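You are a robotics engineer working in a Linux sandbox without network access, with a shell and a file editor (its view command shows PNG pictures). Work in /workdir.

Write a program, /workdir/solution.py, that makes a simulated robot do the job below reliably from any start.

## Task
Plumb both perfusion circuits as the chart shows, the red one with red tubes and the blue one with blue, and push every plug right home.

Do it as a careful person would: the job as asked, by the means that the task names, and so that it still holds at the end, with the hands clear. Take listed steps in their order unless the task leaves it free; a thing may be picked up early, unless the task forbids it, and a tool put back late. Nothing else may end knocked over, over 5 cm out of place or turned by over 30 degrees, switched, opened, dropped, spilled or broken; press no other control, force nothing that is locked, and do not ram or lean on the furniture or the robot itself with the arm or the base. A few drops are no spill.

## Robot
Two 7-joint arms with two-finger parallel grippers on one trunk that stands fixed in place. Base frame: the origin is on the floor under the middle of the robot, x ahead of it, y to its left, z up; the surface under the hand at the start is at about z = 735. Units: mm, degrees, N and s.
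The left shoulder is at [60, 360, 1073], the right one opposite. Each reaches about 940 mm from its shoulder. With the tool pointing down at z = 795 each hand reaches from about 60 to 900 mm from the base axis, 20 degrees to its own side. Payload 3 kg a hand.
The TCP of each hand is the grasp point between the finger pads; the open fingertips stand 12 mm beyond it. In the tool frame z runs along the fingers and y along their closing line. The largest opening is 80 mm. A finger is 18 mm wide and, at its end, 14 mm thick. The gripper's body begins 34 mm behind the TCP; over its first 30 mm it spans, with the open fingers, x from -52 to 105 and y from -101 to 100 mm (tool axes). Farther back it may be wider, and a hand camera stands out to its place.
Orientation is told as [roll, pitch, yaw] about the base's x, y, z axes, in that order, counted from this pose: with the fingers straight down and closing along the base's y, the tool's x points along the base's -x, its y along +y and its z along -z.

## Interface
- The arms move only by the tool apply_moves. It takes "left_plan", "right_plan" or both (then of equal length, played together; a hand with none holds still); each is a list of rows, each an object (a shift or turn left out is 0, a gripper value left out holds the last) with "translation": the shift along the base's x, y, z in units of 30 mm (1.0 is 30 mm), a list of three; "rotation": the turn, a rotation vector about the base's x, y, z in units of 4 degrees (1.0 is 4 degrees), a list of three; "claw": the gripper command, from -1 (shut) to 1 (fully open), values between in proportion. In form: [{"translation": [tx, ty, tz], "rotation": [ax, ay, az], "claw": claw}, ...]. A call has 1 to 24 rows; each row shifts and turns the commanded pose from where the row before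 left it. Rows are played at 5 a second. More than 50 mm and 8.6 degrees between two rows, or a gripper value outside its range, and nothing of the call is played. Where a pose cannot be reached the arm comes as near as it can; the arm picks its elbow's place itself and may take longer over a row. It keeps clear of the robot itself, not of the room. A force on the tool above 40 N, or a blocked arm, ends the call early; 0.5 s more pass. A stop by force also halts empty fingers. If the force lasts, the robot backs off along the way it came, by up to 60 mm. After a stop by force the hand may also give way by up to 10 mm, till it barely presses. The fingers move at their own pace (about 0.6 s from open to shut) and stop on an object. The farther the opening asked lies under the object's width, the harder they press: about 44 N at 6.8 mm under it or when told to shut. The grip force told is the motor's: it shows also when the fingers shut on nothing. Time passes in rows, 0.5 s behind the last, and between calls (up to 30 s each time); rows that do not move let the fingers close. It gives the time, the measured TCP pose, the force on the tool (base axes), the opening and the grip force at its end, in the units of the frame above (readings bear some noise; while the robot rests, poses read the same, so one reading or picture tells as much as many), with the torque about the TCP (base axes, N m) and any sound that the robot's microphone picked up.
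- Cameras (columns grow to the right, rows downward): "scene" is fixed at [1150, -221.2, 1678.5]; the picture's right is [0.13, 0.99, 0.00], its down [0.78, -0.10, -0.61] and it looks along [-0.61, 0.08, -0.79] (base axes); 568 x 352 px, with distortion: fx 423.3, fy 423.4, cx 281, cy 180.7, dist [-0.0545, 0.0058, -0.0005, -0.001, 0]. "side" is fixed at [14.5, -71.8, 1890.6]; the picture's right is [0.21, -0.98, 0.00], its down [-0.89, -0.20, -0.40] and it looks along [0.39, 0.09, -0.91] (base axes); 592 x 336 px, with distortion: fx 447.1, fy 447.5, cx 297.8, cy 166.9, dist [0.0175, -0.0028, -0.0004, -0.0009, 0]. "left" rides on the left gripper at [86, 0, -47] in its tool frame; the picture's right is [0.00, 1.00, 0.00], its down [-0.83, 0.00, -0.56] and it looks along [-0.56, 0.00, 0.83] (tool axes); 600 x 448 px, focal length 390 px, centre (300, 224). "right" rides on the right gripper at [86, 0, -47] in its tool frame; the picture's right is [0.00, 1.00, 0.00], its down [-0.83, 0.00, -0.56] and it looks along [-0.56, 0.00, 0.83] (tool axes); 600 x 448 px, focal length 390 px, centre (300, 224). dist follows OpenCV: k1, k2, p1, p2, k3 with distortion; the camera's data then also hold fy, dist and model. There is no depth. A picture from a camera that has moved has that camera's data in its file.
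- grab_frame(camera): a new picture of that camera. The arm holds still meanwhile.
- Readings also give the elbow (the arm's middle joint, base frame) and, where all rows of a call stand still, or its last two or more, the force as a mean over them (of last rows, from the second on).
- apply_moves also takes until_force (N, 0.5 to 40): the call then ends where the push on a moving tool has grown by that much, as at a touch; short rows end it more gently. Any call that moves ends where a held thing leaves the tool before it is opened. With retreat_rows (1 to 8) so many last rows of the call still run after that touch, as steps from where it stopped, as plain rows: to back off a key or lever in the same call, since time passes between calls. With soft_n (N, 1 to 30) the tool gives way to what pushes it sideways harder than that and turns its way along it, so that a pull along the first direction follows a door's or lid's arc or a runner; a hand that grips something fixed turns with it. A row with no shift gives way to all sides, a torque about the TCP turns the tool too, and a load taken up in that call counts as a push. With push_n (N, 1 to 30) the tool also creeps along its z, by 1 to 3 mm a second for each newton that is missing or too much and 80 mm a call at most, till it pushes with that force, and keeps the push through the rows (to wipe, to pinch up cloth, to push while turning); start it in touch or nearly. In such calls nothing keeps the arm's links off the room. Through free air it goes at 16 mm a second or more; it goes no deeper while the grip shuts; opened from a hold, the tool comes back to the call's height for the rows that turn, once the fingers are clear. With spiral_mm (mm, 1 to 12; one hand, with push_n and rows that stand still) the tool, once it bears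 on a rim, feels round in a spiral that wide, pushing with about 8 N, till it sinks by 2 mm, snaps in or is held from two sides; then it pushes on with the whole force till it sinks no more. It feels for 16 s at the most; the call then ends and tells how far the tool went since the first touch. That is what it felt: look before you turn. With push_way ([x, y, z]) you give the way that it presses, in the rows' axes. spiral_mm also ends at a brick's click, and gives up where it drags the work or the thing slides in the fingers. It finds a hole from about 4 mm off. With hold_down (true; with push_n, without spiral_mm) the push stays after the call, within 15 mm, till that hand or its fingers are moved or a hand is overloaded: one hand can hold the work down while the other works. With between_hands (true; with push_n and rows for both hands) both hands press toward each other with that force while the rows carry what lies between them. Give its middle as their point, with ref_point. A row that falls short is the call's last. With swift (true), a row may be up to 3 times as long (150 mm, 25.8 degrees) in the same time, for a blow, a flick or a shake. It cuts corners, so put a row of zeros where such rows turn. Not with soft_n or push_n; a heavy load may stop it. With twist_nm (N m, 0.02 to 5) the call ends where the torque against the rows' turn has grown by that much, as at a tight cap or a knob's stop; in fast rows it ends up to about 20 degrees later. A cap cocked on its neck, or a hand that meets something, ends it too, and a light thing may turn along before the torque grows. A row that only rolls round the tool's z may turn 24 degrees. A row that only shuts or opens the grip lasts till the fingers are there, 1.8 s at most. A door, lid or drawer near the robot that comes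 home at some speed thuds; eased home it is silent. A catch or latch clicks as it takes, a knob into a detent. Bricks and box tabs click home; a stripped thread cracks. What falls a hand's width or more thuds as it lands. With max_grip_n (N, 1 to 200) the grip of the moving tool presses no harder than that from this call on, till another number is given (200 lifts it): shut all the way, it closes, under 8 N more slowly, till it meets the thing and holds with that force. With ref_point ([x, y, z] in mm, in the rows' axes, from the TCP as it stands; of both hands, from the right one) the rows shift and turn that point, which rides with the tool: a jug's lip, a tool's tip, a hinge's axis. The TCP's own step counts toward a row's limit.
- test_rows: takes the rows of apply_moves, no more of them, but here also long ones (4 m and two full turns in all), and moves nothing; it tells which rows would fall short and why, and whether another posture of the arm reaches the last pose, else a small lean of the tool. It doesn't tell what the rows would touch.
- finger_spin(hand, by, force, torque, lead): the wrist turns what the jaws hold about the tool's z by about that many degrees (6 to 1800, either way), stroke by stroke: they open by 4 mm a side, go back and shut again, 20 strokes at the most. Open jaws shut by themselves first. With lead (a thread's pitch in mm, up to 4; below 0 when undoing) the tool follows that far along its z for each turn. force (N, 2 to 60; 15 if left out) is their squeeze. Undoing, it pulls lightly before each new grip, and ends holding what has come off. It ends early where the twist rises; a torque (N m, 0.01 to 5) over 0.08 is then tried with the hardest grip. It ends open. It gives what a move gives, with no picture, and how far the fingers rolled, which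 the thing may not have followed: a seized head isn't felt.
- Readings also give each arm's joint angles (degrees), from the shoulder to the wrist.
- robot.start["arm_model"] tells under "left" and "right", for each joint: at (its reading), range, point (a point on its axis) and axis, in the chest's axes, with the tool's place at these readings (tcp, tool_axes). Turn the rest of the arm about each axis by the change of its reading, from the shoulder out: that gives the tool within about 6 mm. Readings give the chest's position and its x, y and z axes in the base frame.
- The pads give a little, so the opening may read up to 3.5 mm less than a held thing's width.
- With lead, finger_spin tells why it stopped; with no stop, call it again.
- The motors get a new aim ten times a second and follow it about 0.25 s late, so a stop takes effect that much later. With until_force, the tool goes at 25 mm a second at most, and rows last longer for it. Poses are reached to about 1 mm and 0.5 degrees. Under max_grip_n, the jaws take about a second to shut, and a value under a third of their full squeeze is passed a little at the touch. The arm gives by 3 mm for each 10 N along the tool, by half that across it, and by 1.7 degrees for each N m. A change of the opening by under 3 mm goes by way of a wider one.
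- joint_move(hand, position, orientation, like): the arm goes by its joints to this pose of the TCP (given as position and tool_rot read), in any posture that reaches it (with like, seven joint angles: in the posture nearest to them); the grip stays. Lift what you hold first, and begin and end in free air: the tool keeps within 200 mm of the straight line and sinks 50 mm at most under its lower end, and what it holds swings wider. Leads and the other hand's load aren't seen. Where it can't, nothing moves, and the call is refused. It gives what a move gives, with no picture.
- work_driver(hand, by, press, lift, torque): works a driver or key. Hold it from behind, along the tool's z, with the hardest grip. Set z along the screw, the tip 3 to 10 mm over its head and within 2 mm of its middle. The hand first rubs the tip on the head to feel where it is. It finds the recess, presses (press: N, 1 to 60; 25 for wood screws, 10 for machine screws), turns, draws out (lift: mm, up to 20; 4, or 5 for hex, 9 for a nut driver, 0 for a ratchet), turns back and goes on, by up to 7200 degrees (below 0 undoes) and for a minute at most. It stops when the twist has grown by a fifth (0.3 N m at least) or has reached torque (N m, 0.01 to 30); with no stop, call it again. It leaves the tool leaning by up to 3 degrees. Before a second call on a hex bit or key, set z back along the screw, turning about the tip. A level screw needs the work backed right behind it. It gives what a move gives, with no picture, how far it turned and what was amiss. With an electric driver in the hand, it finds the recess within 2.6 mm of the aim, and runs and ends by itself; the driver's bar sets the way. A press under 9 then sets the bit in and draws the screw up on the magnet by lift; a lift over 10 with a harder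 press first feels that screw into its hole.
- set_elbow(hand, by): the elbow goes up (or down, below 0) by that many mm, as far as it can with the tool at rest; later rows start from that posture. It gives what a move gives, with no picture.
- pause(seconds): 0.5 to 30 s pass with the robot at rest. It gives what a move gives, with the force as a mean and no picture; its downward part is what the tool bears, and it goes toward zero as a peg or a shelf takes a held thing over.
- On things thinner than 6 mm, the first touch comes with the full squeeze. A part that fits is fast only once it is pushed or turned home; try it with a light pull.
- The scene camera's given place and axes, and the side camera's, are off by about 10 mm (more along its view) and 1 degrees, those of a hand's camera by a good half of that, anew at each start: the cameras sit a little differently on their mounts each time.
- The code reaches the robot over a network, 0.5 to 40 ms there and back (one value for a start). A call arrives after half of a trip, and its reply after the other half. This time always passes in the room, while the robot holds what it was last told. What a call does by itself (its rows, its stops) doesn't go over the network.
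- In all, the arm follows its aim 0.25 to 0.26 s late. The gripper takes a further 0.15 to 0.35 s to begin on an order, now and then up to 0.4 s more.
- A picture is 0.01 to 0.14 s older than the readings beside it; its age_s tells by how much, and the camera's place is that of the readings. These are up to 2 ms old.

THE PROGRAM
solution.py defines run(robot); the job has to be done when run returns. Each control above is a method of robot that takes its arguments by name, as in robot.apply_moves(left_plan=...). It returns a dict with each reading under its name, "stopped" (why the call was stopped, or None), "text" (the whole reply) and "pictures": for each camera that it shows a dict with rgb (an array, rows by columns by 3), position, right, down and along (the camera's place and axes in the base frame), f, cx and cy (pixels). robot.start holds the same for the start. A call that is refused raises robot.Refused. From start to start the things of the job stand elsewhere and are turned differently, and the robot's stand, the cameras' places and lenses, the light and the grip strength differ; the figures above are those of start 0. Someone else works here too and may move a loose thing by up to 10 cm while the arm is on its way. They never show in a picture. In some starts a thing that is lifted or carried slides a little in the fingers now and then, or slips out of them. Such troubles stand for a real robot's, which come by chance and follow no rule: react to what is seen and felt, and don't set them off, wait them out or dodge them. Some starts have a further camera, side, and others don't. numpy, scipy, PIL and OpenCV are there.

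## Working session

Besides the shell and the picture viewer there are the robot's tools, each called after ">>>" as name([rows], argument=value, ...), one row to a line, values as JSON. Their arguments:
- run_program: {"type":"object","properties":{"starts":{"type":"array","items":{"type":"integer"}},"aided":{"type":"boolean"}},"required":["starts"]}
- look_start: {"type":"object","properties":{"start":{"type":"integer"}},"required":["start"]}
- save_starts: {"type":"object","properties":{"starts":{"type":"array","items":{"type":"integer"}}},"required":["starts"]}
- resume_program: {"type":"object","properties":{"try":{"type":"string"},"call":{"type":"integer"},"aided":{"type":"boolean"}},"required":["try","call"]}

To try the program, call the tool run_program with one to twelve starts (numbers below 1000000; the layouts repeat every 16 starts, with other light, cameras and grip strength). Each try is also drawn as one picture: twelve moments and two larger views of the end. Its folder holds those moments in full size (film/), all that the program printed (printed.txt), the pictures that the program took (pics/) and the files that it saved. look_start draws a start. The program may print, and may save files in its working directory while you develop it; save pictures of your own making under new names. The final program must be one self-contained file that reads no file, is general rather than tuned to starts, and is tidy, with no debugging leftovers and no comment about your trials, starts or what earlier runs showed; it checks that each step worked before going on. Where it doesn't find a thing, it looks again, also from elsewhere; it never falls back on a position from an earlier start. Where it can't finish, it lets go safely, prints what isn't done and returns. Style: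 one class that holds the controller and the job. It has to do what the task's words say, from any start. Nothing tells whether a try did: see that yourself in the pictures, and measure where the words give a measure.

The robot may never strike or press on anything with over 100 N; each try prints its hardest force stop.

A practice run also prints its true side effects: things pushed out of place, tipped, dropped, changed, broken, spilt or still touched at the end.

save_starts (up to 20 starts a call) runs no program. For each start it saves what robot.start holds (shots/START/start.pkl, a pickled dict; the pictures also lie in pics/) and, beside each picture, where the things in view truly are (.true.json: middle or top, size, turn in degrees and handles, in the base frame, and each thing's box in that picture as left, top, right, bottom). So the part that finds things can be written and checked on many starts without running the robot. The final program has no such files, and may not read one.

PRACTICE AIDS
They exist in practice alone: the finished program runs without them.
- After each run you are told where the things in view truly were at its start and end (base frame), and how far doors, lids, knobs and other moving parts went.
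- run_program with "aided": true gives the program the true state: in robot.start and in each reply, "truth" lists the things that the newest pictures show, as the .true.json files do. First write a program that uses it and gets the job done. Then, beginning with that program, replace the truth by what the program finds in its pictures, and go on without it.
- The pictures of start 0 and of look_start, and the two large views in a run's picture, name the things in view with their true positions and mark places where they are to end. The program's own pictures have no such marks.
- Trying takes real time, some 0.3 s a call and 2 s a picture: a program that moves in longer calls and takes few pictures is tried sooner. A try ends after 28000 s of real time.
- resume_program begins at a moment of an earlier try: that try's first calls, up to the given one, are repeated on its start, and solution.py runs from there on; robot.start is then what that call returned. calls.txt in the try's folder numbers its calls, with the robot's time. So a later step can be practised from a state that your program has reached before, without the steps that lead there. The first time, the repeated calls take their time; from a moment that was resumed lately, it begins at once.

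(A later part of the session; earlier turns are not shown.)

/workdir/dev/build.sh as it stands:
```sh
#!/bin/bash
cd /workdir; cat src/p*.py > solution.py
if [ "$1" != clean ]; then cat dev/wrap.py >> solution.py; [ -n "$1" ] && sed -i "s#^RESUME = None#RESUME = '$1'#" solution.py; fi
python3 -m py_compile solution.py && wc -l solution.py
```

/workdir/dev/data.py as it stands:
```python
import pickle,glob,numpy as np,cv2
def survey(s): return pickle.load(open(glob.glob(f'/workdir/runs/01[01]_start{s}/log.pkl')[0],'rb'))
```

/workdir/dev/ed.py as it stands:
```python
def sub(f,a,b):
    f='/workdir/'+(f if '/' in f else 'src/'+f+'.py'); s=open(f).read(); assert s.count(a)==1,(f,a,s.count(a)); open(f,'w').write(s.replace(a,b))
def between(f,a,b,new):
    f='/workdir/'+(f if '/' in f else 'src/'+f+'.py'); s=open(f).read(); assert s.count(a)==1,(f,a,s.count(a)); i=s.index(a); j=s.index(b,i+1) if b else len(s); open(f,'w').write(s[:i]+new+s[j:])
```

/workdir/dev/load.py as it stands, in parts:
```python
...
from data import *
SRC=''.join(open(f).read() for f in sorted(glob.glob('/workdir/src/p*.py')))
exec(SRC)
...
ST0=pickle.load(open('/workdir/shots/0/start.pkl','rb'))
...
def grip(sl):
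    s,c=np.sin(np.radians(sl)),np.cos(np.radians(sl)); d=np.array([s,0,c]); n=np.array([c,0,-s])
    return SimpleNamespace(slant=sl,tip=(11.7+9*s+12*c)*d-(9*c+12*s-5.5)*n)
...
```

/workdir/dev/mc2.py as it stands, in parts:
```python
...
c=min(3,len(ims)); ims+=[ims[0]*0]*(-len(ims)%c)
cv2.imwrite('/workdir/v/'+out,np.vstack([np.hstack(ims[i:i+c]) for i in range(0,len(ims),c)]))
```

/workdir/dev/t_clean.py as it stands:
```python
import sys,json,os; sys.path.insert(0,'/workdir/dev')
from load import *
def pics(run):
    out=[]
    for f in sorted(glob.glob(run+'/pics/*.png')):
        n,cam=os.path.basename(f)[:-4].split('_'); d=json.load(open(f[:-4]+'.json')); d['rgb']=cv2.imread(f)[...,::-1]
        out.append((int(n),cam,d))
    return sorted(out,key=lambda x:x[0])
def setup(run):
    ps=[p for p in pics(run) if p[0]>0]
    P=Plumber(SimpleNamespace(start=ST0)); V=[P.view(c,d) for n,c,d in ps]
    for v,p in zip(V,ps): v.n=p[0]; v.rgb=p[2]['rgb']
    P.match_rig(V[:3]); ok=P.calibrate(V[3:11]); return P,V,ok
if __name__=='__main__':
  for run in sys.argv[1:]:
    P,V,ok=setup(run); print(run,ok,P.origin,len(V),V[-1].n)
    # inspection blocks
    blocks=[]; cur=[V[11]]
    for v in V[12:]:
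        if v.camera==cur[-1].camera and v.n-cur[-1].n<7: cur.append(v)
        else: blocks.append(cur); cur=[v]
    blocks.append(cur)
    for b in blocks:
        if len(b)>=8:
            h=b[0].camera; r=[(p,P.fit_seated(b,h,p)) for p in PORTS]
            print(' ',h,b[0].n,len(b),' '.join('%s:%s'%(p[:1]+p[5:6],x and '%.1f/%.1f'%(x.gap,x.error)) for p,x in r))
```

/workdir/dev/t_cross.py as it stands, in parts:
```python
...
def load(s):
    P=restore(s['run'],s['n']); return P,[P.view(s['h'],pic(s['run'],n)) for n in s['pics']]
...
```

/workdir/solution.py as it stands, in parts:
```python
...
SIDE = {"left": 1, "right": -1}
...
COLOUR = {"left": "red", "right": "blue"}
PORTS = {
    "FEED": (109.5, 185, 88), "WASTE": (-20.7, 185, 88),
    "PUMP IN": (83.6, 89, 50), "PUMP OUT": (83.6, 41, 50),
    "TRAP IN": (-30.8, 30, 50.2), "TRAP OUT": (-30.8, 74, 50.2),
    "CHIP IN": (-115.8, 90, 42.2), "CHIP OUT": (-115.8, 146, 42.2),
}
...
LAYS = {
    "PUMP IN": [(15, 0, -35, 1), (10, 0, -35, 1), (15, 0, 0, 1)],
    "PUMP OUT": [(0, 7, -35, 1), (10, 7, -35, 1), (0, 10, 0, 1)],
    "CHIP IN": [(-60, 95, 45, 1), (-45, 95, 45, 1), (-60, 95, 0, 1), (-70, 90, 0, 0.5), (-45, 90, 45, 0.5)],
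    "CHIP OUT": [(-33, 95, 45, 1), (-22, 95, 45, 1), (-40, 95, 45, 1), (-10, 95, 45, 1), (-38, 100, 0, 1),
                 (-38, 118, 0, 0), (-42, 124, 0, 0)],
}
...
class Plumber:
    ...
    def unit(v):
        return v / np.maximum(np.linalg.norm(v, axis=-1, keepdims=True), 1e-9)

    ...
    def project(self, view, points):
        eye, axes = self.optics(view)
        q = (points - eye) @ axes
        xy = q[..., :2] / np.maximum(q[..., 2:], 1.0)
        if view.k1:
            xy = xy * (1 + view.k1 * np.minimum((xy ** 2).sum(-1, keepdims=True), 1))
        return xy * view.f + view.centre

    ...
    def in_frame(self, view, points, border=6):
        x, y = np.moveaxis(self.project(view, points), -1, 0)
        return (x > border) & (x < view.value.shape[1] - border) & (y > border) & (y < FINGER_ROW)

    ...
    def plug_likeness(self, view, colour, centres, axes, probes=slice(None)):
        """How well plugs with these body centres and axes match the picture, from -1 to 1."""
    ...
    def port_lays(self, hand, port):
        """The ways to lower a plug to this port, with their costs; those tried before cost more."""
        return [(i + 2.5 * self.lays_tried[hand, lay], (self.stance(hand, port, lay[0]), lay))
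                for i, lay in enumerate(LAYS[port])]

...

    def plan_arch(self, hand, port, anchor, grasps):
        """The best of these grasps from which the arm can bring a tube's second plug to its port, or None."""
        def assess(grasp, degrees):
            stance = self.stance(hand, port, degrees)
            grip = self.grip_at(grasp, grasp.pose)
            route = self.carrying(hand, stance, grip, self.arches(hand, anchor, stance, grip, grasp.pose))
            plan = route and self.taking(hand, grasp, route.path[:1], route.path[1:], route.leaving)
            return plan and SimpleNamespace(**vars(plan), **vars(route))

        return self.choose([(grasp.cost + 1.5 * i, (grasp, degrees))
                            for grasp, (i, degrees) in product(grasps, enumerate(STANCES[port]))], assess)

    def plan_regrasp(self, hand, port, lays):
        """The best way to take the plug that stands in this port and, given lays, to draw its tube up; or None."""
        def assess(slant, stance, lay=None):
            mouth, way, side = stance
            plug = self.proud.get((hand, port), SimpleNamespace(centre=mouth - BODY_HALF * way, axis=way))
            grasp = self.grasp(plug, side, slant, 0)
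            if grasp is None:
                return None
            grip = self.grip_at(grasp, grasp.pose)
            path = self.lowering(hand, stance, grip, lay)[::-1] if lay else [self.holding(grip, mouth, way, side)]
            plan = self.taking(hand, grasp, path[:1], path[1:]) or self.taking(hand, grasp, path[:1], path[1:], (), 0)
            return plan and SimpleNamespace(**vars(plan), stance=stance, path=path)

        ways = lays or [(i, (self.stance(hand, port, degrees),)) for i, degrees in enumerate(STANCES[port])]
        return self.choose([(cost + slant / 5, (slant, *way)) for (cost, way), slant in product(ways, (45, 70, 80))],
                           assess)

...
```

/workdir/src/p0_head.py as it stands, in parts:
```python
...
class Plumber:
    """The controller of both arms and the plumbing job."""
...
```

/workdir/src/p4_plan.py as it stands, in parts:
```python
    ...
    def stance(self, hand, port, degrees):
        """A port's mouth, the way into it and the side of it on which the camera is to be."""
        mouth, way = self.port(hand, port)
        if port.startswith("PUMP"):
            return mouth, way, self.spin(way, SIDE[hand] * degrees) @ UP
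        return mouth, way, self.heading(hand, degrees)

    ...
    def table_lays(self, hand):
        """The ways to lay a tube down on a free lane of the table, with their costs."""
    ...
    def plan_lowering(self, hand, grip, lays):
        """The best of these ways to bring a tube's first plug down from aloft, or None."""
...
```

```bash
cd /workdir; for r in 019_start54 019_start59; do awk '/seat r CHIP IN/{p=1} /seat l CHIP OUT/{p=0} p' runs/$r/dev.txt | grep -v '] #' | cut -c1-150; done; cat > dev/t_c11.py <<'EOF'
from load import *
P=Plumber(SimpleNamespace(start=ST0)); P.__dict__.update(pickle.load(open('/workdir/dev/st139.pkl','rb')))
port=sys.argv[1]
P.seated={k for k in P.port_offset if k[1] not in('WASTE','CHIP OUT') and k not in (('right','CHIP IN'),('right','TRAP OUT'))} if port=='CHIP IN' else {k for k in P.port_offset if k not in (('right','CHIP OUT'),('right','WASTE'))}
for st,tail,fac in ([(-60,95,1),(-60,108,1),(-70,100,1),(-60,95,0),(-70,95,0),(-52,100,1),(-80,100,1)] if port=='CHIP IN' else [(-38,118,0),(-38,118,1),(-42,124,1),(-40,105,1)]):
    print(st,tail,fac,end=': ')
    for tilt in (15,25,35,45):
        r=[P.plan_lowering('right',grip(sl),[(0,(P.stance('right',port,st),(st,tail,tilt,fac)))]) for sl in (45,50)]
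        print('t%d'%tilt,['%d%s'%(x.leeway,'A' if x.q[0]>30 else 'B') if x else '-' for x in r],end=' ')
    print(flush=True)
EOF
(timeout 200 python3 dev/t_c11.py "CHIP IN" > /tmp/a.txt 2>&1 & timeout 200 python3 dev/t_c11.py "CHIP OUT" > /tmp/b.txt 2>&1; wait); cat /tmp/a.txt /tmp/b.txt
```

```text
[359 t661] === seat r CHIP IN #1 cpu 138
[367 t674]   plugs 3 4
[367 t674]   plan 120 1s [-163.  258.    7.] sl70 sk0 c5 p45 lee14
[367 t674]   plan 5 0s  None
[367 t674]   plan 90 1s [187. 355.   6.] sl55 sk0 c2 p25 lee12
[367 t674]   plan 5 0s  lay(-45, 95, 45, 1) lee4
[376 t696]   picked 0.98 w 11.9 
[380 t704]   plan 5 0s  lay(-45, 95, 45, 1) lee4
[392 t725]     apply_moves ['the right tool went since the first touch: [-0.4, 0.5, -5.8]', 'heard: snap', 'stopped in row 3 (right hand): it sank and
[392 t725]   in 8.8 0.1 0.2 w 11.6
[394 t730] === seat r TRAP OUT #1 cpu 152
[403 t752]   plugs 3 3
[403 t752]   tube [-59. 260.   1.] 1.00/0.84
[403 t752]   plan 245 2s [-59. 260.   1.] sl40 sk0 c1 p st0 lee7
[412 t776]   picked 0.88 w 12.5 
[428 t793]     apply_moves ['the right tool went since the first touch: [-0.2, 0.1, -6.1]', 'heard: snap', 'stopped in row 3 (right hand): it sank and
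[428 t793]   in 6.1 -1.0 0.2 w 12.5
[360 t656] === seat r CHIP IN #1 cpu 137
[369 t669]   plugs 3 4
[369 t669]   plan 111 1s [-125.  267.    6.] sl70 sk0 c5 p45 lee19
[369 t669]   plan 5 0s  None
[369 t669]   plan 87 1s [-40. 343.   6.] sl55 sk0 c2 p25 lee20
[369 t669]   plan 5 0s  lay(-45, 95, 45, 1) lee4
[377 t690]   picked 0.99 w 11.6 
[381 t697]   plan 5 0s  None
[381 t697]   plan 5 0s  lay(-45, 95, 45, 1) lee3
[392 t717]     apply_moves ['the right tool went since the first touch: [-0.5, 0.3, -6.0]', 'heard: snap', 'stopped in row 3 (right hand): it sank and
[392 t717]   in 9.6 -0.6 -0.0 w 11.6
[394 t722] === seat r TRAP OUT #1 cpu 152
[403 t744]   plugs 3 2
[403 t744]   tube [-68. 272.   3.] 1.00/0.86
[403 t744]   plan 265 1s [-68. 272.   3.] sl40 sk0 c1 p st-0 lee9
[413 t768]   picked 0.92 w 12.3 
[429 t786]     apply_moves ['the right tool went since the first touch: [0.6, -0.8, -7.7]', 'heard: snap', 'stopped in row 3 (right hand): it sank and
[429 t786]   in 6.9 -0.1 -0.3 w 12.3
-60 95 1: t15 ['5B', '6B'] t25 ['2B', '3A'] t35 ['2B', '3B'] t45 ['2B', '2B'] 
-60 108 1: t15 ['5B', '3B'] t25 ['7B', '3B'] t35 ['7B', '6B'] t45 ['6B', '7B'] 
-70 100 1: t15 ['5B', '3B'] t25 ['3B', '1B'] t35 ['5B', '2B'] t45 ['6B', '5B'] 
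-60 95 0: t15 ['-', '-'] t25 ['-', '-'] t35 ['-', '-'] t45 ['-', '-'] 
-70 95 0: t15 ['-', '-'] t25 ['-', '-'] t35 ['-', '-'] t45 ['2B', '2B'] 
-52 100 1: t15 ['5B', '5B'] t25 ['1B', '5B'] t35 ['5B', '4B'] t45 ['5B', '6B'] 
-80 100 1: t15 ['-', '-'] t25 ['-', '-'] t35 ['-', '-'] t45 ['-', '-'] 
-38 118 0: t15 ['-', '-'] t25 ['-', '-'] t35 ['-', '-'] t45 ['-', '-'] 
-38 118 1: t15 ['-', '-'] t25 ['-', '-'] t35 ['-', '-'] t45 ['-', '-'] 
-42 124 1: t15 ['-', '-'] t25 ['-', '-'] t35 ['-', '-'] t45 ['-', '-'] 
-40 105 1: t15 ['-', '-'] t25 ['-', '-'] t35 ['-', '-'] t45 ['-', '-'] 
```

```bash
cd /workdir; grep -ho "lay([-0-9]*, [0-9]*, 0, [0-9.]*)" runs/02[1-9]*/dev.txt runs/03[01]*/dev.txt | sort | uniq -c; cd dev && python3 - <<'EOF'
from ed import *
import glob
def where(t): return [x for x in glob.glob('/workdir/src/p*.py') if t in open(x).read()][0].split('/')[-1][:-3]
f=where('def plan_arch(')
old=open('/workdir/final_036.py').read()
between(f,'    def plan_arch(','    def plan_regrasp(',old[old.index('    def plan_arch('):old.index('    def plan_regrasp(')])
sub('p0_head','''    "CHIP IN": [(-60, 95, 45, 1), (-45, 95, 45, 1), (-60, 95, 0, 1), (-70, 90, 0, 0.5), (-45, 90, 45, 0.5)],
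''','''    "CHIP IN": [(-60, 95, 45, 1), (-45, 95, 45, 1), (-60, 106, 45, 1), (-52, 100, 45, 1), (-45, 90, 45, 0.5),
                (-60, 110, 0, 1), (-70, 105, 0, 0.5)],
''')
sub(f,'''        """The ways to lower a plug to this port, with their costs; those tried before cost more."""
        return [(i + 2.5 * self.lays_tried[hand, lay], (self.stance(hand, port, lay[0]), lay))
''','''        """The ways to lower a plug to this port, with their costs.

        Those tried before cost more, and so do untilted ones, which let the tube fall over to any side.
        """
        return [(i + 2.5 * self.lays_tried[hand, lay] + 8 * (lay[2] == 0), (self.stance(hand, port, lay[0]), lay))
''')
EOF
cd /workdir; dev/build.sh clean; diff final_036.py solution.py; cat > dev/t_c12.py <<'EOF'
from load import *
P=Plumber(SimpleNamespace(start=ST0)); h=sys.argv[1]
for o in ((475,-150),(475,-100),(475,-50),(525,-150),(525,50),(575,0),(475,50),(625,50)):
  P.origin=np.array([*o,735.]); print(h,o,end=' ')
  for port in ('CHIP IN','CHIP OUT'):
    P.seated={k for k in P.port_offset if k[1] not in('WASTE','CHIP OUT') and k not in ((h,'CHIP IN'),(h,'TRAP OUT'))} if port=='CHIP IN' else {k for k in P.port_offset if k not in ((h,'CHIP OUT'),(h,'WASTE'))}
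    r=[P.plan_lowering(h,grip(sl),P.port_lays(h,port)) for sl in (40,45,45,50,55)]
    print(port,' '.join('%d:L%d'%(LAYS[port].index(x.lay),x.leeway) if x else '-' for x in r),end=' | ')
  print(flush=True)
EOF
(timeout 200 python3 dev/t_c12.py right > /tmp/a.txt 2>&1 & timeout 200 python3 dev/t_c12.py left > /tmp/b.txt 2>&1; wait); cat /tmp/a.txt /tmp/b.txt
```

```text
      2 lay(-38, 100, 0, 1)
      8 lay(-38, 118, 0, 0)
      6 lay(-60, 95, 0, 1)
      2 lay(0, 9, 0, 1)
      2 lay(15, 0, 0, 1)
      2 lay(380, 0, 0, 1)
      3 lay(420, 0, 0, 1)
      1 lay(420, 180, 0, 1)
      1 lay(460, 0, 0, 1)
1335 solution.py
41c41,42
<     "CHIP IN": [(-60, 95, 45, 1), (-45, 95, 45, 1), (-60, 95, 0, 1), (-70, 90, 0, 0.5), (-45, 90, 45, 0.5)],
---
>     "CHIP IN": [(-60, 95, 45, 1), (-45, 95, 45, 1), (-60, 106, 45, 1), (-52, 100, 45, 1), (-45, 90, 45, 0.5),
>                 (-60, 110, 0, 1), (-70, 105, 0, 0.5)],
925,926c926,930
<         """The ways to lower a plug to this port, with their costs; those tried before cost more."""
<         return [(i + 2.5 * self.lays_tried[hand, lay], (self.stance(hand, port, lay[0]), lay))
---
>         """The ways to lower a plug to this port, with their costs.
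> 
>         Those tried before cost more, and so do untilted ones, which let the tube fall over to any side.
>         """
>         return [(i + 2.5 * self.lays_tried[hand, lay] + 8 * (lay[2] == 0), (self.stance(hand, port, lay[0]), lay))
right (475, -150) CHIP IN 0:L5 2:L6 2:L7 2:L7 1:L2 | CHIP OUT 5:L3 - 5:L4 5:L2 5:L1 | 
right (475, -100) CHIP IN 2:L13 0:L6 0:L6 2:L11 3:L9 | CHIP OUT - - - 5:L4 - | 
right (475, -50) CHIP IN 0:L8 0:L9 0:L10 0:L12 1:L11 | CHIP OUT 2:L4 2:L5 2:L4 0:L1 0:L3 | 
right (525, -150) CHIP IN 0:L16 0:L16 0:L17 0:L16 1:L13 | CHIP OUT 0:L7 1:L5 0:L7 0:L7 0:L8 | 
right (525, 50) CHIP IN 0:L18 0:L20 0:L19 0:L19 1:L18 | CHIP OUT 0:L17 0:L17 0:L18 0:L18 0:L20 | 
right (575, 0) CHIP IN 0:L24 0:L23 0:L18 0:L21 1:L18 | CHIP OUT 0:L18 0:L21 0:L18 0:L19 0:L19 | 
right (475, 50) CHIP IN 0:L17 0:L18 0:L18 0:L17 1:L18 | CHIP OUT 0:L14 0:L15 0:L14 0:L16 0:L16 | 
right (625, 50) CHIP IN 0:L18 0:L18 0:L22 0:L18 1:L19 | CHIP OUT 0:L26 0:L26 0:L23 0:L21 0:L19 | 
left (475, -150) CHIP IN 0:L19 0:L16 0:L16 0:L14 1:L16 | CHIP OUT 0:L19 0:L19 0:L18 0:L19 0:L19 | 
left (475, -100) CHIP IN 0:L18 0:L18 0:L18 0:L15 1:L19 | CHIP OUT 0:L18 0:L18 0:L17 0:L17 0:L18 | 
left (475, -50) CHIP IN 0:L17 0:L17 0:L18 0:L18 1:L19 | CHIP OUT 0:L13 0:L14 0:L15 0:L15 0:L16 | 
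left (525, -150) CHIP IN 0:L18 0:L17 0:L17 0:L15 1:L18 | CHIP OUT 0:L18 0:L18 0:L18 0:L20 0:L19 | 
left (525, 50) CHIP IN 0:L18 0:L19 0:L17 0:L18 1:L16 | CHIP OUT 0:L12 0:L11 0:L11 0:L11 0:L11 | 
left (575, 0) CHIP IN 0:L26 0:L26 0:L19 0:L20 1:L19 | CHIP OUT 0:L23 0:L18 0:L19 0:L19 0:L19 | 
left (475, 50) CHIP IN 0:L9 0:L10 0:L10 0:L11 1:L11 | CHIP OUT 2:L5 2:L4 2:L4 0:L2 0:L3 | 
left (625, 50) CHIP IN 0:L22 0:L17 0:L18 0:L23 1:L22 | CHIP OUT 0:L19 0:L19 0:L19 0:L19 0:L18 | 
```

```bash
cd /workdir; python3 dev/t_clean.py runs/036_start137 runs/036_start138 runs/036_start140 runs/036_start141; awk '{c=substr($4,1,1); if(c=="g") printf " [%s %ds] ", $1,$2; else printf "%s",c}' runs/036_start138/calls.txt | sed 's/\] j*  *\[[0-9]* [0-9]*s/+/g' | cut -c650-
```

```text
runs/036_start137 True [ 626.3 -100.1  734.9] 122 760
  left 720 10 F:0.3/0.4 W:0.5/0.6 PI:-0.6/0.7 PO:-0.6/0.8 TI:0.5/0.7 TO:0.2/0.2 CI:0.2/0.4 CO:0.4/0.4
  right 741 10 F:0.2/0.4 W:-0.1/0.1 PI:-1.1/1.1 PO:-0.9/1.3 TI:0.0/0.4 TO:0.2/0.5 CI:-0.0/0.8 CO:0.0/0.2
runs/036_start138 True [575.3   0.2 735.7] 112 706
  left 666 10 F:-0.3/0.9 W:-0.0/0.4 PI:-1.1/1.5 PO:-0.9/1.2 TI:-0.2/0.4 TO:-0.3/0.3 CI:-0.2/0.3 CO:-0.2/0.2
  right 688 10 F:0.1/1.0 W:-0.0/0.2 PI:-1.0/1.0 PO:-1.2/1.2 TI:-0.1/1.1 TO:0.4/1.0 CI:0.0/0.9 CO:-0.3/0.3
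runs/036_start140 False [626.  -50.1 735.3] 118 731
  left 691 10 F:0.2/0.4 W:0.5/0.6 PI:-0.9/0.9 PO:-0.8/0.9 TI:0.4/0.4 TO:0.4/0.4 CI:0.3/0.3 CO:0.3/1.3
  right 713 10 F:0.8/1.0 W:0.4/0.5 PI:-1.2/1.3 PO:-1.1/1.1 TI:0.1/0.9 TO:0.0/0.2 CI:-0.2/0.3 CO:-0.0/0.3
runs/036_start141 True [575.1 -49.8 735.4] 105 673
  left 633 10 F:0.4/0.8 W:0.3/0.6 PI:-1.2/1.3 PO:-1.0/1.2 TI:0.2/0.5 TO:0.2/0.4 CI:0.0/0.8 CO:0.1/0.6
  right 654 10 F:-0.0/0.4 W:-0.3/0.5 PI:-0.1/0.3 PO:-0.3/0.5 TI:-0.4/0.4 TO:-0.5/0.5 CI:0.7/1.1 CO:-0.1/0.2
aaaaaaajjjjjjjjaaaajj [427 772s++] ajja [436 791s] aaaajjjjjjjjjjjjaaaajjj [460 824s++] ajja [469 842s] aaaaaaaaaaaaajj [485 880s++] ajja [494 898s] aaaaaaajjjjjjjjjjaaaaj [517 937s++] aja [525 954s] aaaajjjjjjjjjjjjaaaajj [548 986s++] aja [556 1000s] aaaaaaajjjjjjjjjjaaaaj [579 1039s++] aja [587 1056s] aaaajjjjjjjjjjjjaaaajj [610 1088s+++++++++++++++++++] j
```

```bash
cd /workdir/dev && python3 - <<'EOF'
from ed import *
import glob
def where(t): return [x for x in glob.glob('/workdir/src/p*.py') if t in open(x).read()][0].split('/')[-1][:-3]
f=where('def port_lays(')
between(f,'    def port_lays(','    def table_lays(','''    def port_lays(self, hand, port):
        """The ways to lower a plug to this port, with their costs.

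        Those tried before cost more, and so does a plug that points straight down, as its tube may fall to any side.
        """
        upright = self.port(hand, port)[1][2] < -0.5
        return [(i + 2.5 * self.lays_tried[hand, lay] + 8 * (upright and lay[2] == 0),
                 (self.stance(hand, port, lay[0]), lay)) for i, lay in enumerate(LAYS[port])]

''')
EOF
cd /workdir; cat > dev/t_c13.py <<'EOF'
from load import *
P=Plumber(SimpleNamespace(start=ST0)); h='right'; port='CHIP OUT'; P.origin=np.array([475,float(sys.argv[1]),735.])
P.seated={k for k in P.port_offset if k not in ((h,'CHIP OUT'),(h,'WASTE'))}
R=np.random.default_rng(1); t=time.time(); n=0; out=[]
for lay in LAYS[port][-2:]:
    print(lay,[[ (lambda x: x and round(x.leeway))(P.plan_lowering(h,grip(sl),[(0,(P.stance(h,port,lay[0]),lay))])) for k in range(4)] for sl in (40,45,50,55)])
while time.time()-t<80:
    lay=(int(R.choice([-46,-42,-38,-33,-26,-18,-5,10,30,50,70,90])),int(R.choice([85,95,105,112,118,124])),int(R.choice([0,0,10,20,30,45])),float(R.choice([0,0,.5,1,-.5]))); n+=1
    x=P.plan_lowering(h,grip(45),[(0,(P.stance(h,port,lay[0]),lay))])
    if x: out.append((round(x.leeway),lay))
print(sys.argv[1],n,[o for o in sorted(set(out))[::-1] if o[1][0]<0][:14]); print([o for o in sorted(set(out))[::-1] if o[1][0]>0][:8])
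EOF
(timeout 200 python3 dev/t_c13.py -100 > /tmp/a.txt 2>&1 & timeout 200 python3 dev/t_c13.py -150 > /tmp/b.txt 2>&1; wait); cat /tmp/a.txt /tmp/b.txt
```

```text
(-38, 118, 0, 0) [[None, None, None, None], [2, None, None, 2], [4, 4, 4, 4], [3, 3, None, 3]]
(-42, 124, 0, 0) [[None, None, None, None], [None, None, None, None], [None, None, None, None], [None, None, None, None]]
-100 2706 [(6, (-38, 124, 0, -0.5)), (5, (-26, 118, 0, 0.0)), (5, (-33, 124, 0, 0.0)), (5, (-33, 118, 0, 0.0)), (5, (-33, 112, 0, 0.0)), (5, (-38, 124, 0, -0.5)), (4, (-26, 124, 0, 0.0)), (4, (-33, 105, 0, 0.0)), (4, (-38, 118, 0, -0.5)), (3, (-18, 124, 30, 0.0)), (3, (-18, 124, 10, 0.0)), (3, (-26, 124, 30, 0.0)), (3, (-26, 118, 0, 0.0)), (3, (-26, 112, 0, 0.0))]
[(4, (70, 124, 30, 0.5))]
(-38, 118, 0, 0) [[3, None, None, None], [4, None, None, 4], [3, 3, 3, 3], [2, 3, 2, 4]]
(-42, 124, 0, 0) [[None, None, None, None], [None, None, None, None], [None, None, None, None], [None, None, None, None]]
-150 3093 [(6, (-38, 124, 0, 0.0)), (5, (-38, 124, 0, 0.0)), (4, (-33, 124, 0, 0.0)), (4, (-38, 112, 0, 0.0)), (3, (-26, 124, 0, 0.5)), (3, (-33, 124, 30, 0.0)), (3, (-33, 124, 0, 0.0)), (3, (-33, 105, 0, 0.0)), (3, (-38, 124, 30, -0.5)), (3, (-38, 124, 0, -0.5)), (3, (-38, 118, 10, -0.5)), (3, (-38, 105, 0, 0.0)), (2, (-26, 124, 30, 0.0)), (2, (-26, 124, 0, 0.5))]
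[(4, (70, 124, 30, 0.5))]
```

```bash
cd /workdir/dev && python3 - <<'EOF'
from ed import *
sub('p0_head','''(-38, 118, 0, 0), (-42, 124, 0, 0)],''','''(-38, 118, 0, 0), (-38, 124, 0, 0), (-33, 118, 0, 0), (-42, 124, 0, 0)],''')
EOF
cd /workdir; dev/build.sh; (python3 dev/mock.py 475 -150 1 0 & python3 dev/mock.py 475 -100 2 0; wait); dev/build.sh clean; awk 'length>120' solution.py | wc -l; diff final_036.py solution.py
```

```text
1451 solution.py
Both circuits are plumbed and every plug is home.
seated 16 calls 612
blue TRAP OUT: there is no free way for the arm
Both circuits are plumbed and every plug is home.
seated 16 calls 621
1336 solution.py
0
41c41,42
<     "CHIP IN": [(-60, 95, 45, 1), (-45, 95, 45, 1), (-60, 95, 0, 1), (-70, 90, 0, 0.5), (-45, 90, 45, 0.5)],
---
>     "CHIP IN": [(-60, 95, 45, 1), (-45, 95, 45, 1), (-60, 106, 45, 1), (-52, 100, 45, 1), (-45, 90, 45, 0.5),
>                 (-60, 110, 0, 1), (-70, 105, 0, 0.5)],
43c44
<                  (-38, 118, 0, 0), (-42, 124, 0, 0)],
---
>                  (-38, 118, 0, 0), (-38, 124, 0, 0), (-33, 118, 0, 0), (-42, 124, 0, 0)],
925,927c926,932
<         """The ways to lower a plug to this port, with their costs; those tried before cost more."""
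<         return [(i + 2.5 * self.lays_tried[hand, lay], (self.stance(hand, port, lay[0]), lay))
<                 for i, lay in enumerate(LAYS[port])]
---
>         """The ways to lower a plug to this port, with their costs.
> 
>         Those tried before cost more, and so does a plug that points straight down, as its tube may fall to any side.
>         """
>         upright = self.port(hand, port)[1][2] < -0.5
>         return [(i + 2.5 * self.lays_tried[hand, lay] + 8 * (upright and lay[2] == 0),
>                  (self.stance(hand, port, lay[0]), lay)) for i, lay in enumerate(LAYS[port])]
```

>>> run_program(starts=[155,150])

```text
start 155: the program ran to its end; ended at 1211 s after 690 calls; force stops 0; side effects: none; picture: runs/037_start155/film.png
truly, at the start (base frame, mm): red tube middle [427.0, 130.0, 739.0]; red plug middle [296.0, 131.0, 741.0], turned -90.0 degrees; red plug middle [558.0, 132.0, 742.0], turned -88.0 degrees; red tube middle [508.0, 131.0, 739.0]; red plug middle [380.0, 162.0, 741.0], turned -104.0 degrees; red plug middle [635.0, 101.0, 741.0], turned -103.0 degrees; red tube middle [505.0, 203.0, 739.0]; red plug middle [374.0, 201.0, 741.0], turned -89.0 degrees; red plug middle [636.0, 205.0, 741.0], turned -89.0 degrees; red tube middle [463.0, 311.0, 739.0]; red plug middle [340.0, 356.0, 741.0], turned -110.0 degrees; red plug middle [586.0, 266.0, 741.0], turned -110.0 degrees; blue tube middle [495.0, -418.0, 739.0]; blue plug middle [364.0, -418.0, 741.0], turned -90.0 degrees; blue plug middle [626.0, -418.0, 741.0], turned -90.0 degrees; blue tube middle [516.0, -468.0, 739.0]
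truly, at the end (base frame, mm): red tube middle [537.0, -15.0, 835.0]; red plug middle [553.0, -61.0, 785.0], turned 90.0 degrees; red plug middle [585.0, 35.0, 830.0], turned 24.0 degrees; red tube middle [416.0, -89.0, 838.0]; red plug middle [360.0, -60.0, 784.0], turned -30.0 degrees; red plug middle [445.0, -76.0, 792.0], turned 69.0 degrees; red tube middle [474.0, -123.0, 795.0]; red plug middle [553.0, -109.0, 785.0], turned 91.0 degrees; red plug middle [445.0, -120.0, 792.0], turned 91.0 degrees; red tube middle [408.0, 7.0, 873.0]; red plug middle [360.0, -4.0, 784.0], turned -59.0 degrees; red plug middle [455.0, 35.0, 830.0], turned -12.0 degrees; blue tube middle [420.0, -211.0, 838.0]; blue plug middle [361.0, -240.0, 785.0], turned -147.0 degrees; blue plug middle [446.0, -224.0, 792.0], turned 100.0 degrees; blue tube middle [535.0, -286.0, 837.0]
Both circuits are plumbed and every plug is home.

start 150: the program ran to its end; ended at 1036 s after 610 calls; force stops 0; side effects: none; picture: runs/037_start150/film.png
truly, at the start (base frame, mm): red tube middle [429.0, 121.0, 739.0]; red plug middle [298.0, 125.0, 741.0], turned -92.0 degrees; red plug middle [560.0, 117.0, 741.0], turned -92.0 degrees; red tube middle [452.0, 170.0, 739.0]; red plug middle [321.0, 165.0, 741.0], turned -88.0 degrees; red plug middle [583.0, 176.0, 741.0], turned -88.0 degrees; red tube middle [552.0, 227.0, 739.0]; red plug middle [422.0, 244.0, 741.0], turned -98.0 degrees; red plug middle [682.0, 209.0, 741.0], turned -98.0 degrees; red tube middle [508.0, 300.0, 739.0]; red plug middle [391.0, 359.0, 741.0], turned -117.0 degrees; red plug middle [625.0, 241.0, 741.0], turned -117.0 degrees; blue tube middle [461.0, -402.0, 739.0]; blue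 plug middle [330.0, -407.0, 741.0], turned -88.0 degrees; blue plug middle [592.0, -397.0, 741.0], turned -88.0 degrees; blue tube middle [521.0, -475.0, 739.0]
truly, at the end (base frame, mm): red tube middle [474.0, -123.0, 794.0]; red plug middle [553.0, -109.0, 785.0], turned 90.0 degrees; red plug middle [445.0, -120.0, 792.0], turned 91.0 degrees; red tube middle [536.0, -14.0, 836.0]; red plug middle [585.0, 35.0, 830.0], turned -161.0 degrees; red plug middle [553.0, -61.0, 785.0], turned -90.0 degrees; red tube middle [417.0, -87.0, 837.0]; red plug middle [360.0, -60.0, 784.0], turned -31.0 degrees; red plug middle [445.0, -76.0, 792.0], turned 85.0 degrees; red tube middle [409.0, 6.0, 873.0]; red plug middle [455.0, 35.0, 830.0], turned 179.0 degrees; red plug middle [360.0, -4.0, 784.0], turned 125.0 degrees; blue tube middle [534.0, -286.0, 837.0]; blue plug middle [553.0, -239.0, 785.0], turned 90.0 degrees; blue plug middle [585.0, -335.0, 830.0], turned 177.0 degrees; blue tube middle [420.0, -212.0, 839.0]
Both circuits are plumbed and every plug is home.
```

```bash
cd /workdir; for d in runs/032* runs/036* runs/037*; do echo $d $(stat -c %y $d/solution.py $d/pics/012_left.png $d/film.png 2>/dev/null| cut -c12-19); done; python3 dev/t_clean.py runs/037*; cat > dev/t_c14.py <<'EOF'
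from t_clean import *
# close-ups of all 16 plugs at the final inspection, from the most side-on pictures
rows=[]
for run in sys.argv[2:]:
    P,V,ok=setup(run)
    for h in SIDE:
        vs=[v for v in V if v.camera==h][-10:]; ims=[]
        for p in PORTS:
            m,w=P.port(h,p); c=[v for v in vs if P.in_frame(v,m-22*w,18) and P.in_frame(v,m,18) and P.project(v,m-22*w)[1]<350]
            v=min(c,key=lambda v:abs(P.unit(m-v.eye)@w)-0.8*P.plug_likeness(v,COLOUR[h],(m-11*w)[None],w[None])[0]+np.linalg.norm(m-v.eye)/900)
            c=P.project(v,m-11*w); k=2.6*np.linalg.norm(m-v.eye)/250; M=np.array([[k,0,100-k*c[0]],[0,k,90-k*c[1]]]); im=cv2.warpAffine(np.ascontiguousarray(v.rgb),M,(200,180),flags=cv2.INTER_CUBIC)
            for t in (0,22,30): cv2.circle(im,tuple(int(x) for x in M@np.r_[P.project(v,m-t*w),1]),2,(255,255,0),-1)
            cv2.putText(im,run[-3:]+' '+p,(3,14),0,0.45,(0,255,0),1); ims.append(im)
        rows.append(np.hstack(ims))
cv2.imwrite('/workdir/v/'+sys.argv[1],np.vstack(rows)[...,::-1])
EOF
python3 dev/t_c14.py seat037.png runs/037*
```

```text
runs/032_start132 13:56:15 00:00:00
runs/032_start133 13:56:16 00:00:00
runs/032_start134 13:56:33 00:00:00 00:00:00
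runs/032_start135 13:56:16 00:00:00 00:00:00
runs/032_start136 13:56:16 00:00:00 00:00:00
runs/036_start137 15:29:43 00:00:00 00:00:00
runs/036_start138 15:29:43 00:00:00
runs/036_start139 15:29:42 00:00:00 00:00:00
runs/036_start140 15:29:43 00:00:00
runs/036_start141 15:30:15 00:00:00
runs/037_start150 17:13:22 00:00:00 00:00:00
runs/037_start155 17:13:22 00:00:00 00:00:00
runs/037_start150 True [ 475.8 -149.9  735.3] 101 666
  left 625 10 F:0.8/1.1 W:0.7/1.3 PI:-0.7/1.0 PO:-0.9/1.1 TI:0.4/0.5 TO:0.5/0.6 CI:-0.0/0.1 CO:0.2/0.4
  right 646 10 F:0.2/0.3 W:0.5/0.8 PI:-1.1/1.1 PO:-1.1/1.1 TI:0.1/0.2 TO:0.6/1.8 CI:-0.4/0.6 CO:-0.2/0.4
runs/037_start155 True [ 476.3 -150.4  735.1] 125 749
  left 651 10 F:0.4/0.9 W:0.5/0.6 PI:-0.8/0.9 PO:-0.8/0.9 TI:0.3/0.4 TO:0.8/0.8 CI:1.4/1.4 CO:0.5/0.6
  right 673 10 F:0.5/0.5 W:0.1/0.4 PI:-0.9/1.0 PO:-1.3/1.4 TI:0.1/0.8 TO:0.4/1.7 CI:0.6/1.9 CO:0.1/0.6
  left 708 10 F:0.4/1.0 W:0.8/0.9 PI:-0.8/0.9 PO:-0.9/1.1 TI:0.3/0.5 TO:0.7/0.7 CI:0.4/0.7 CO:0.7/0.8
  right 729 10 F:0.3/0.3 W:0.2/0.4 PI:-1.1/1.2 PO:-1.1/1.1 TI:0.1/0.7 TO:0.7/2.1 CI:1.0/2.1 CO:0.2/0.6
```

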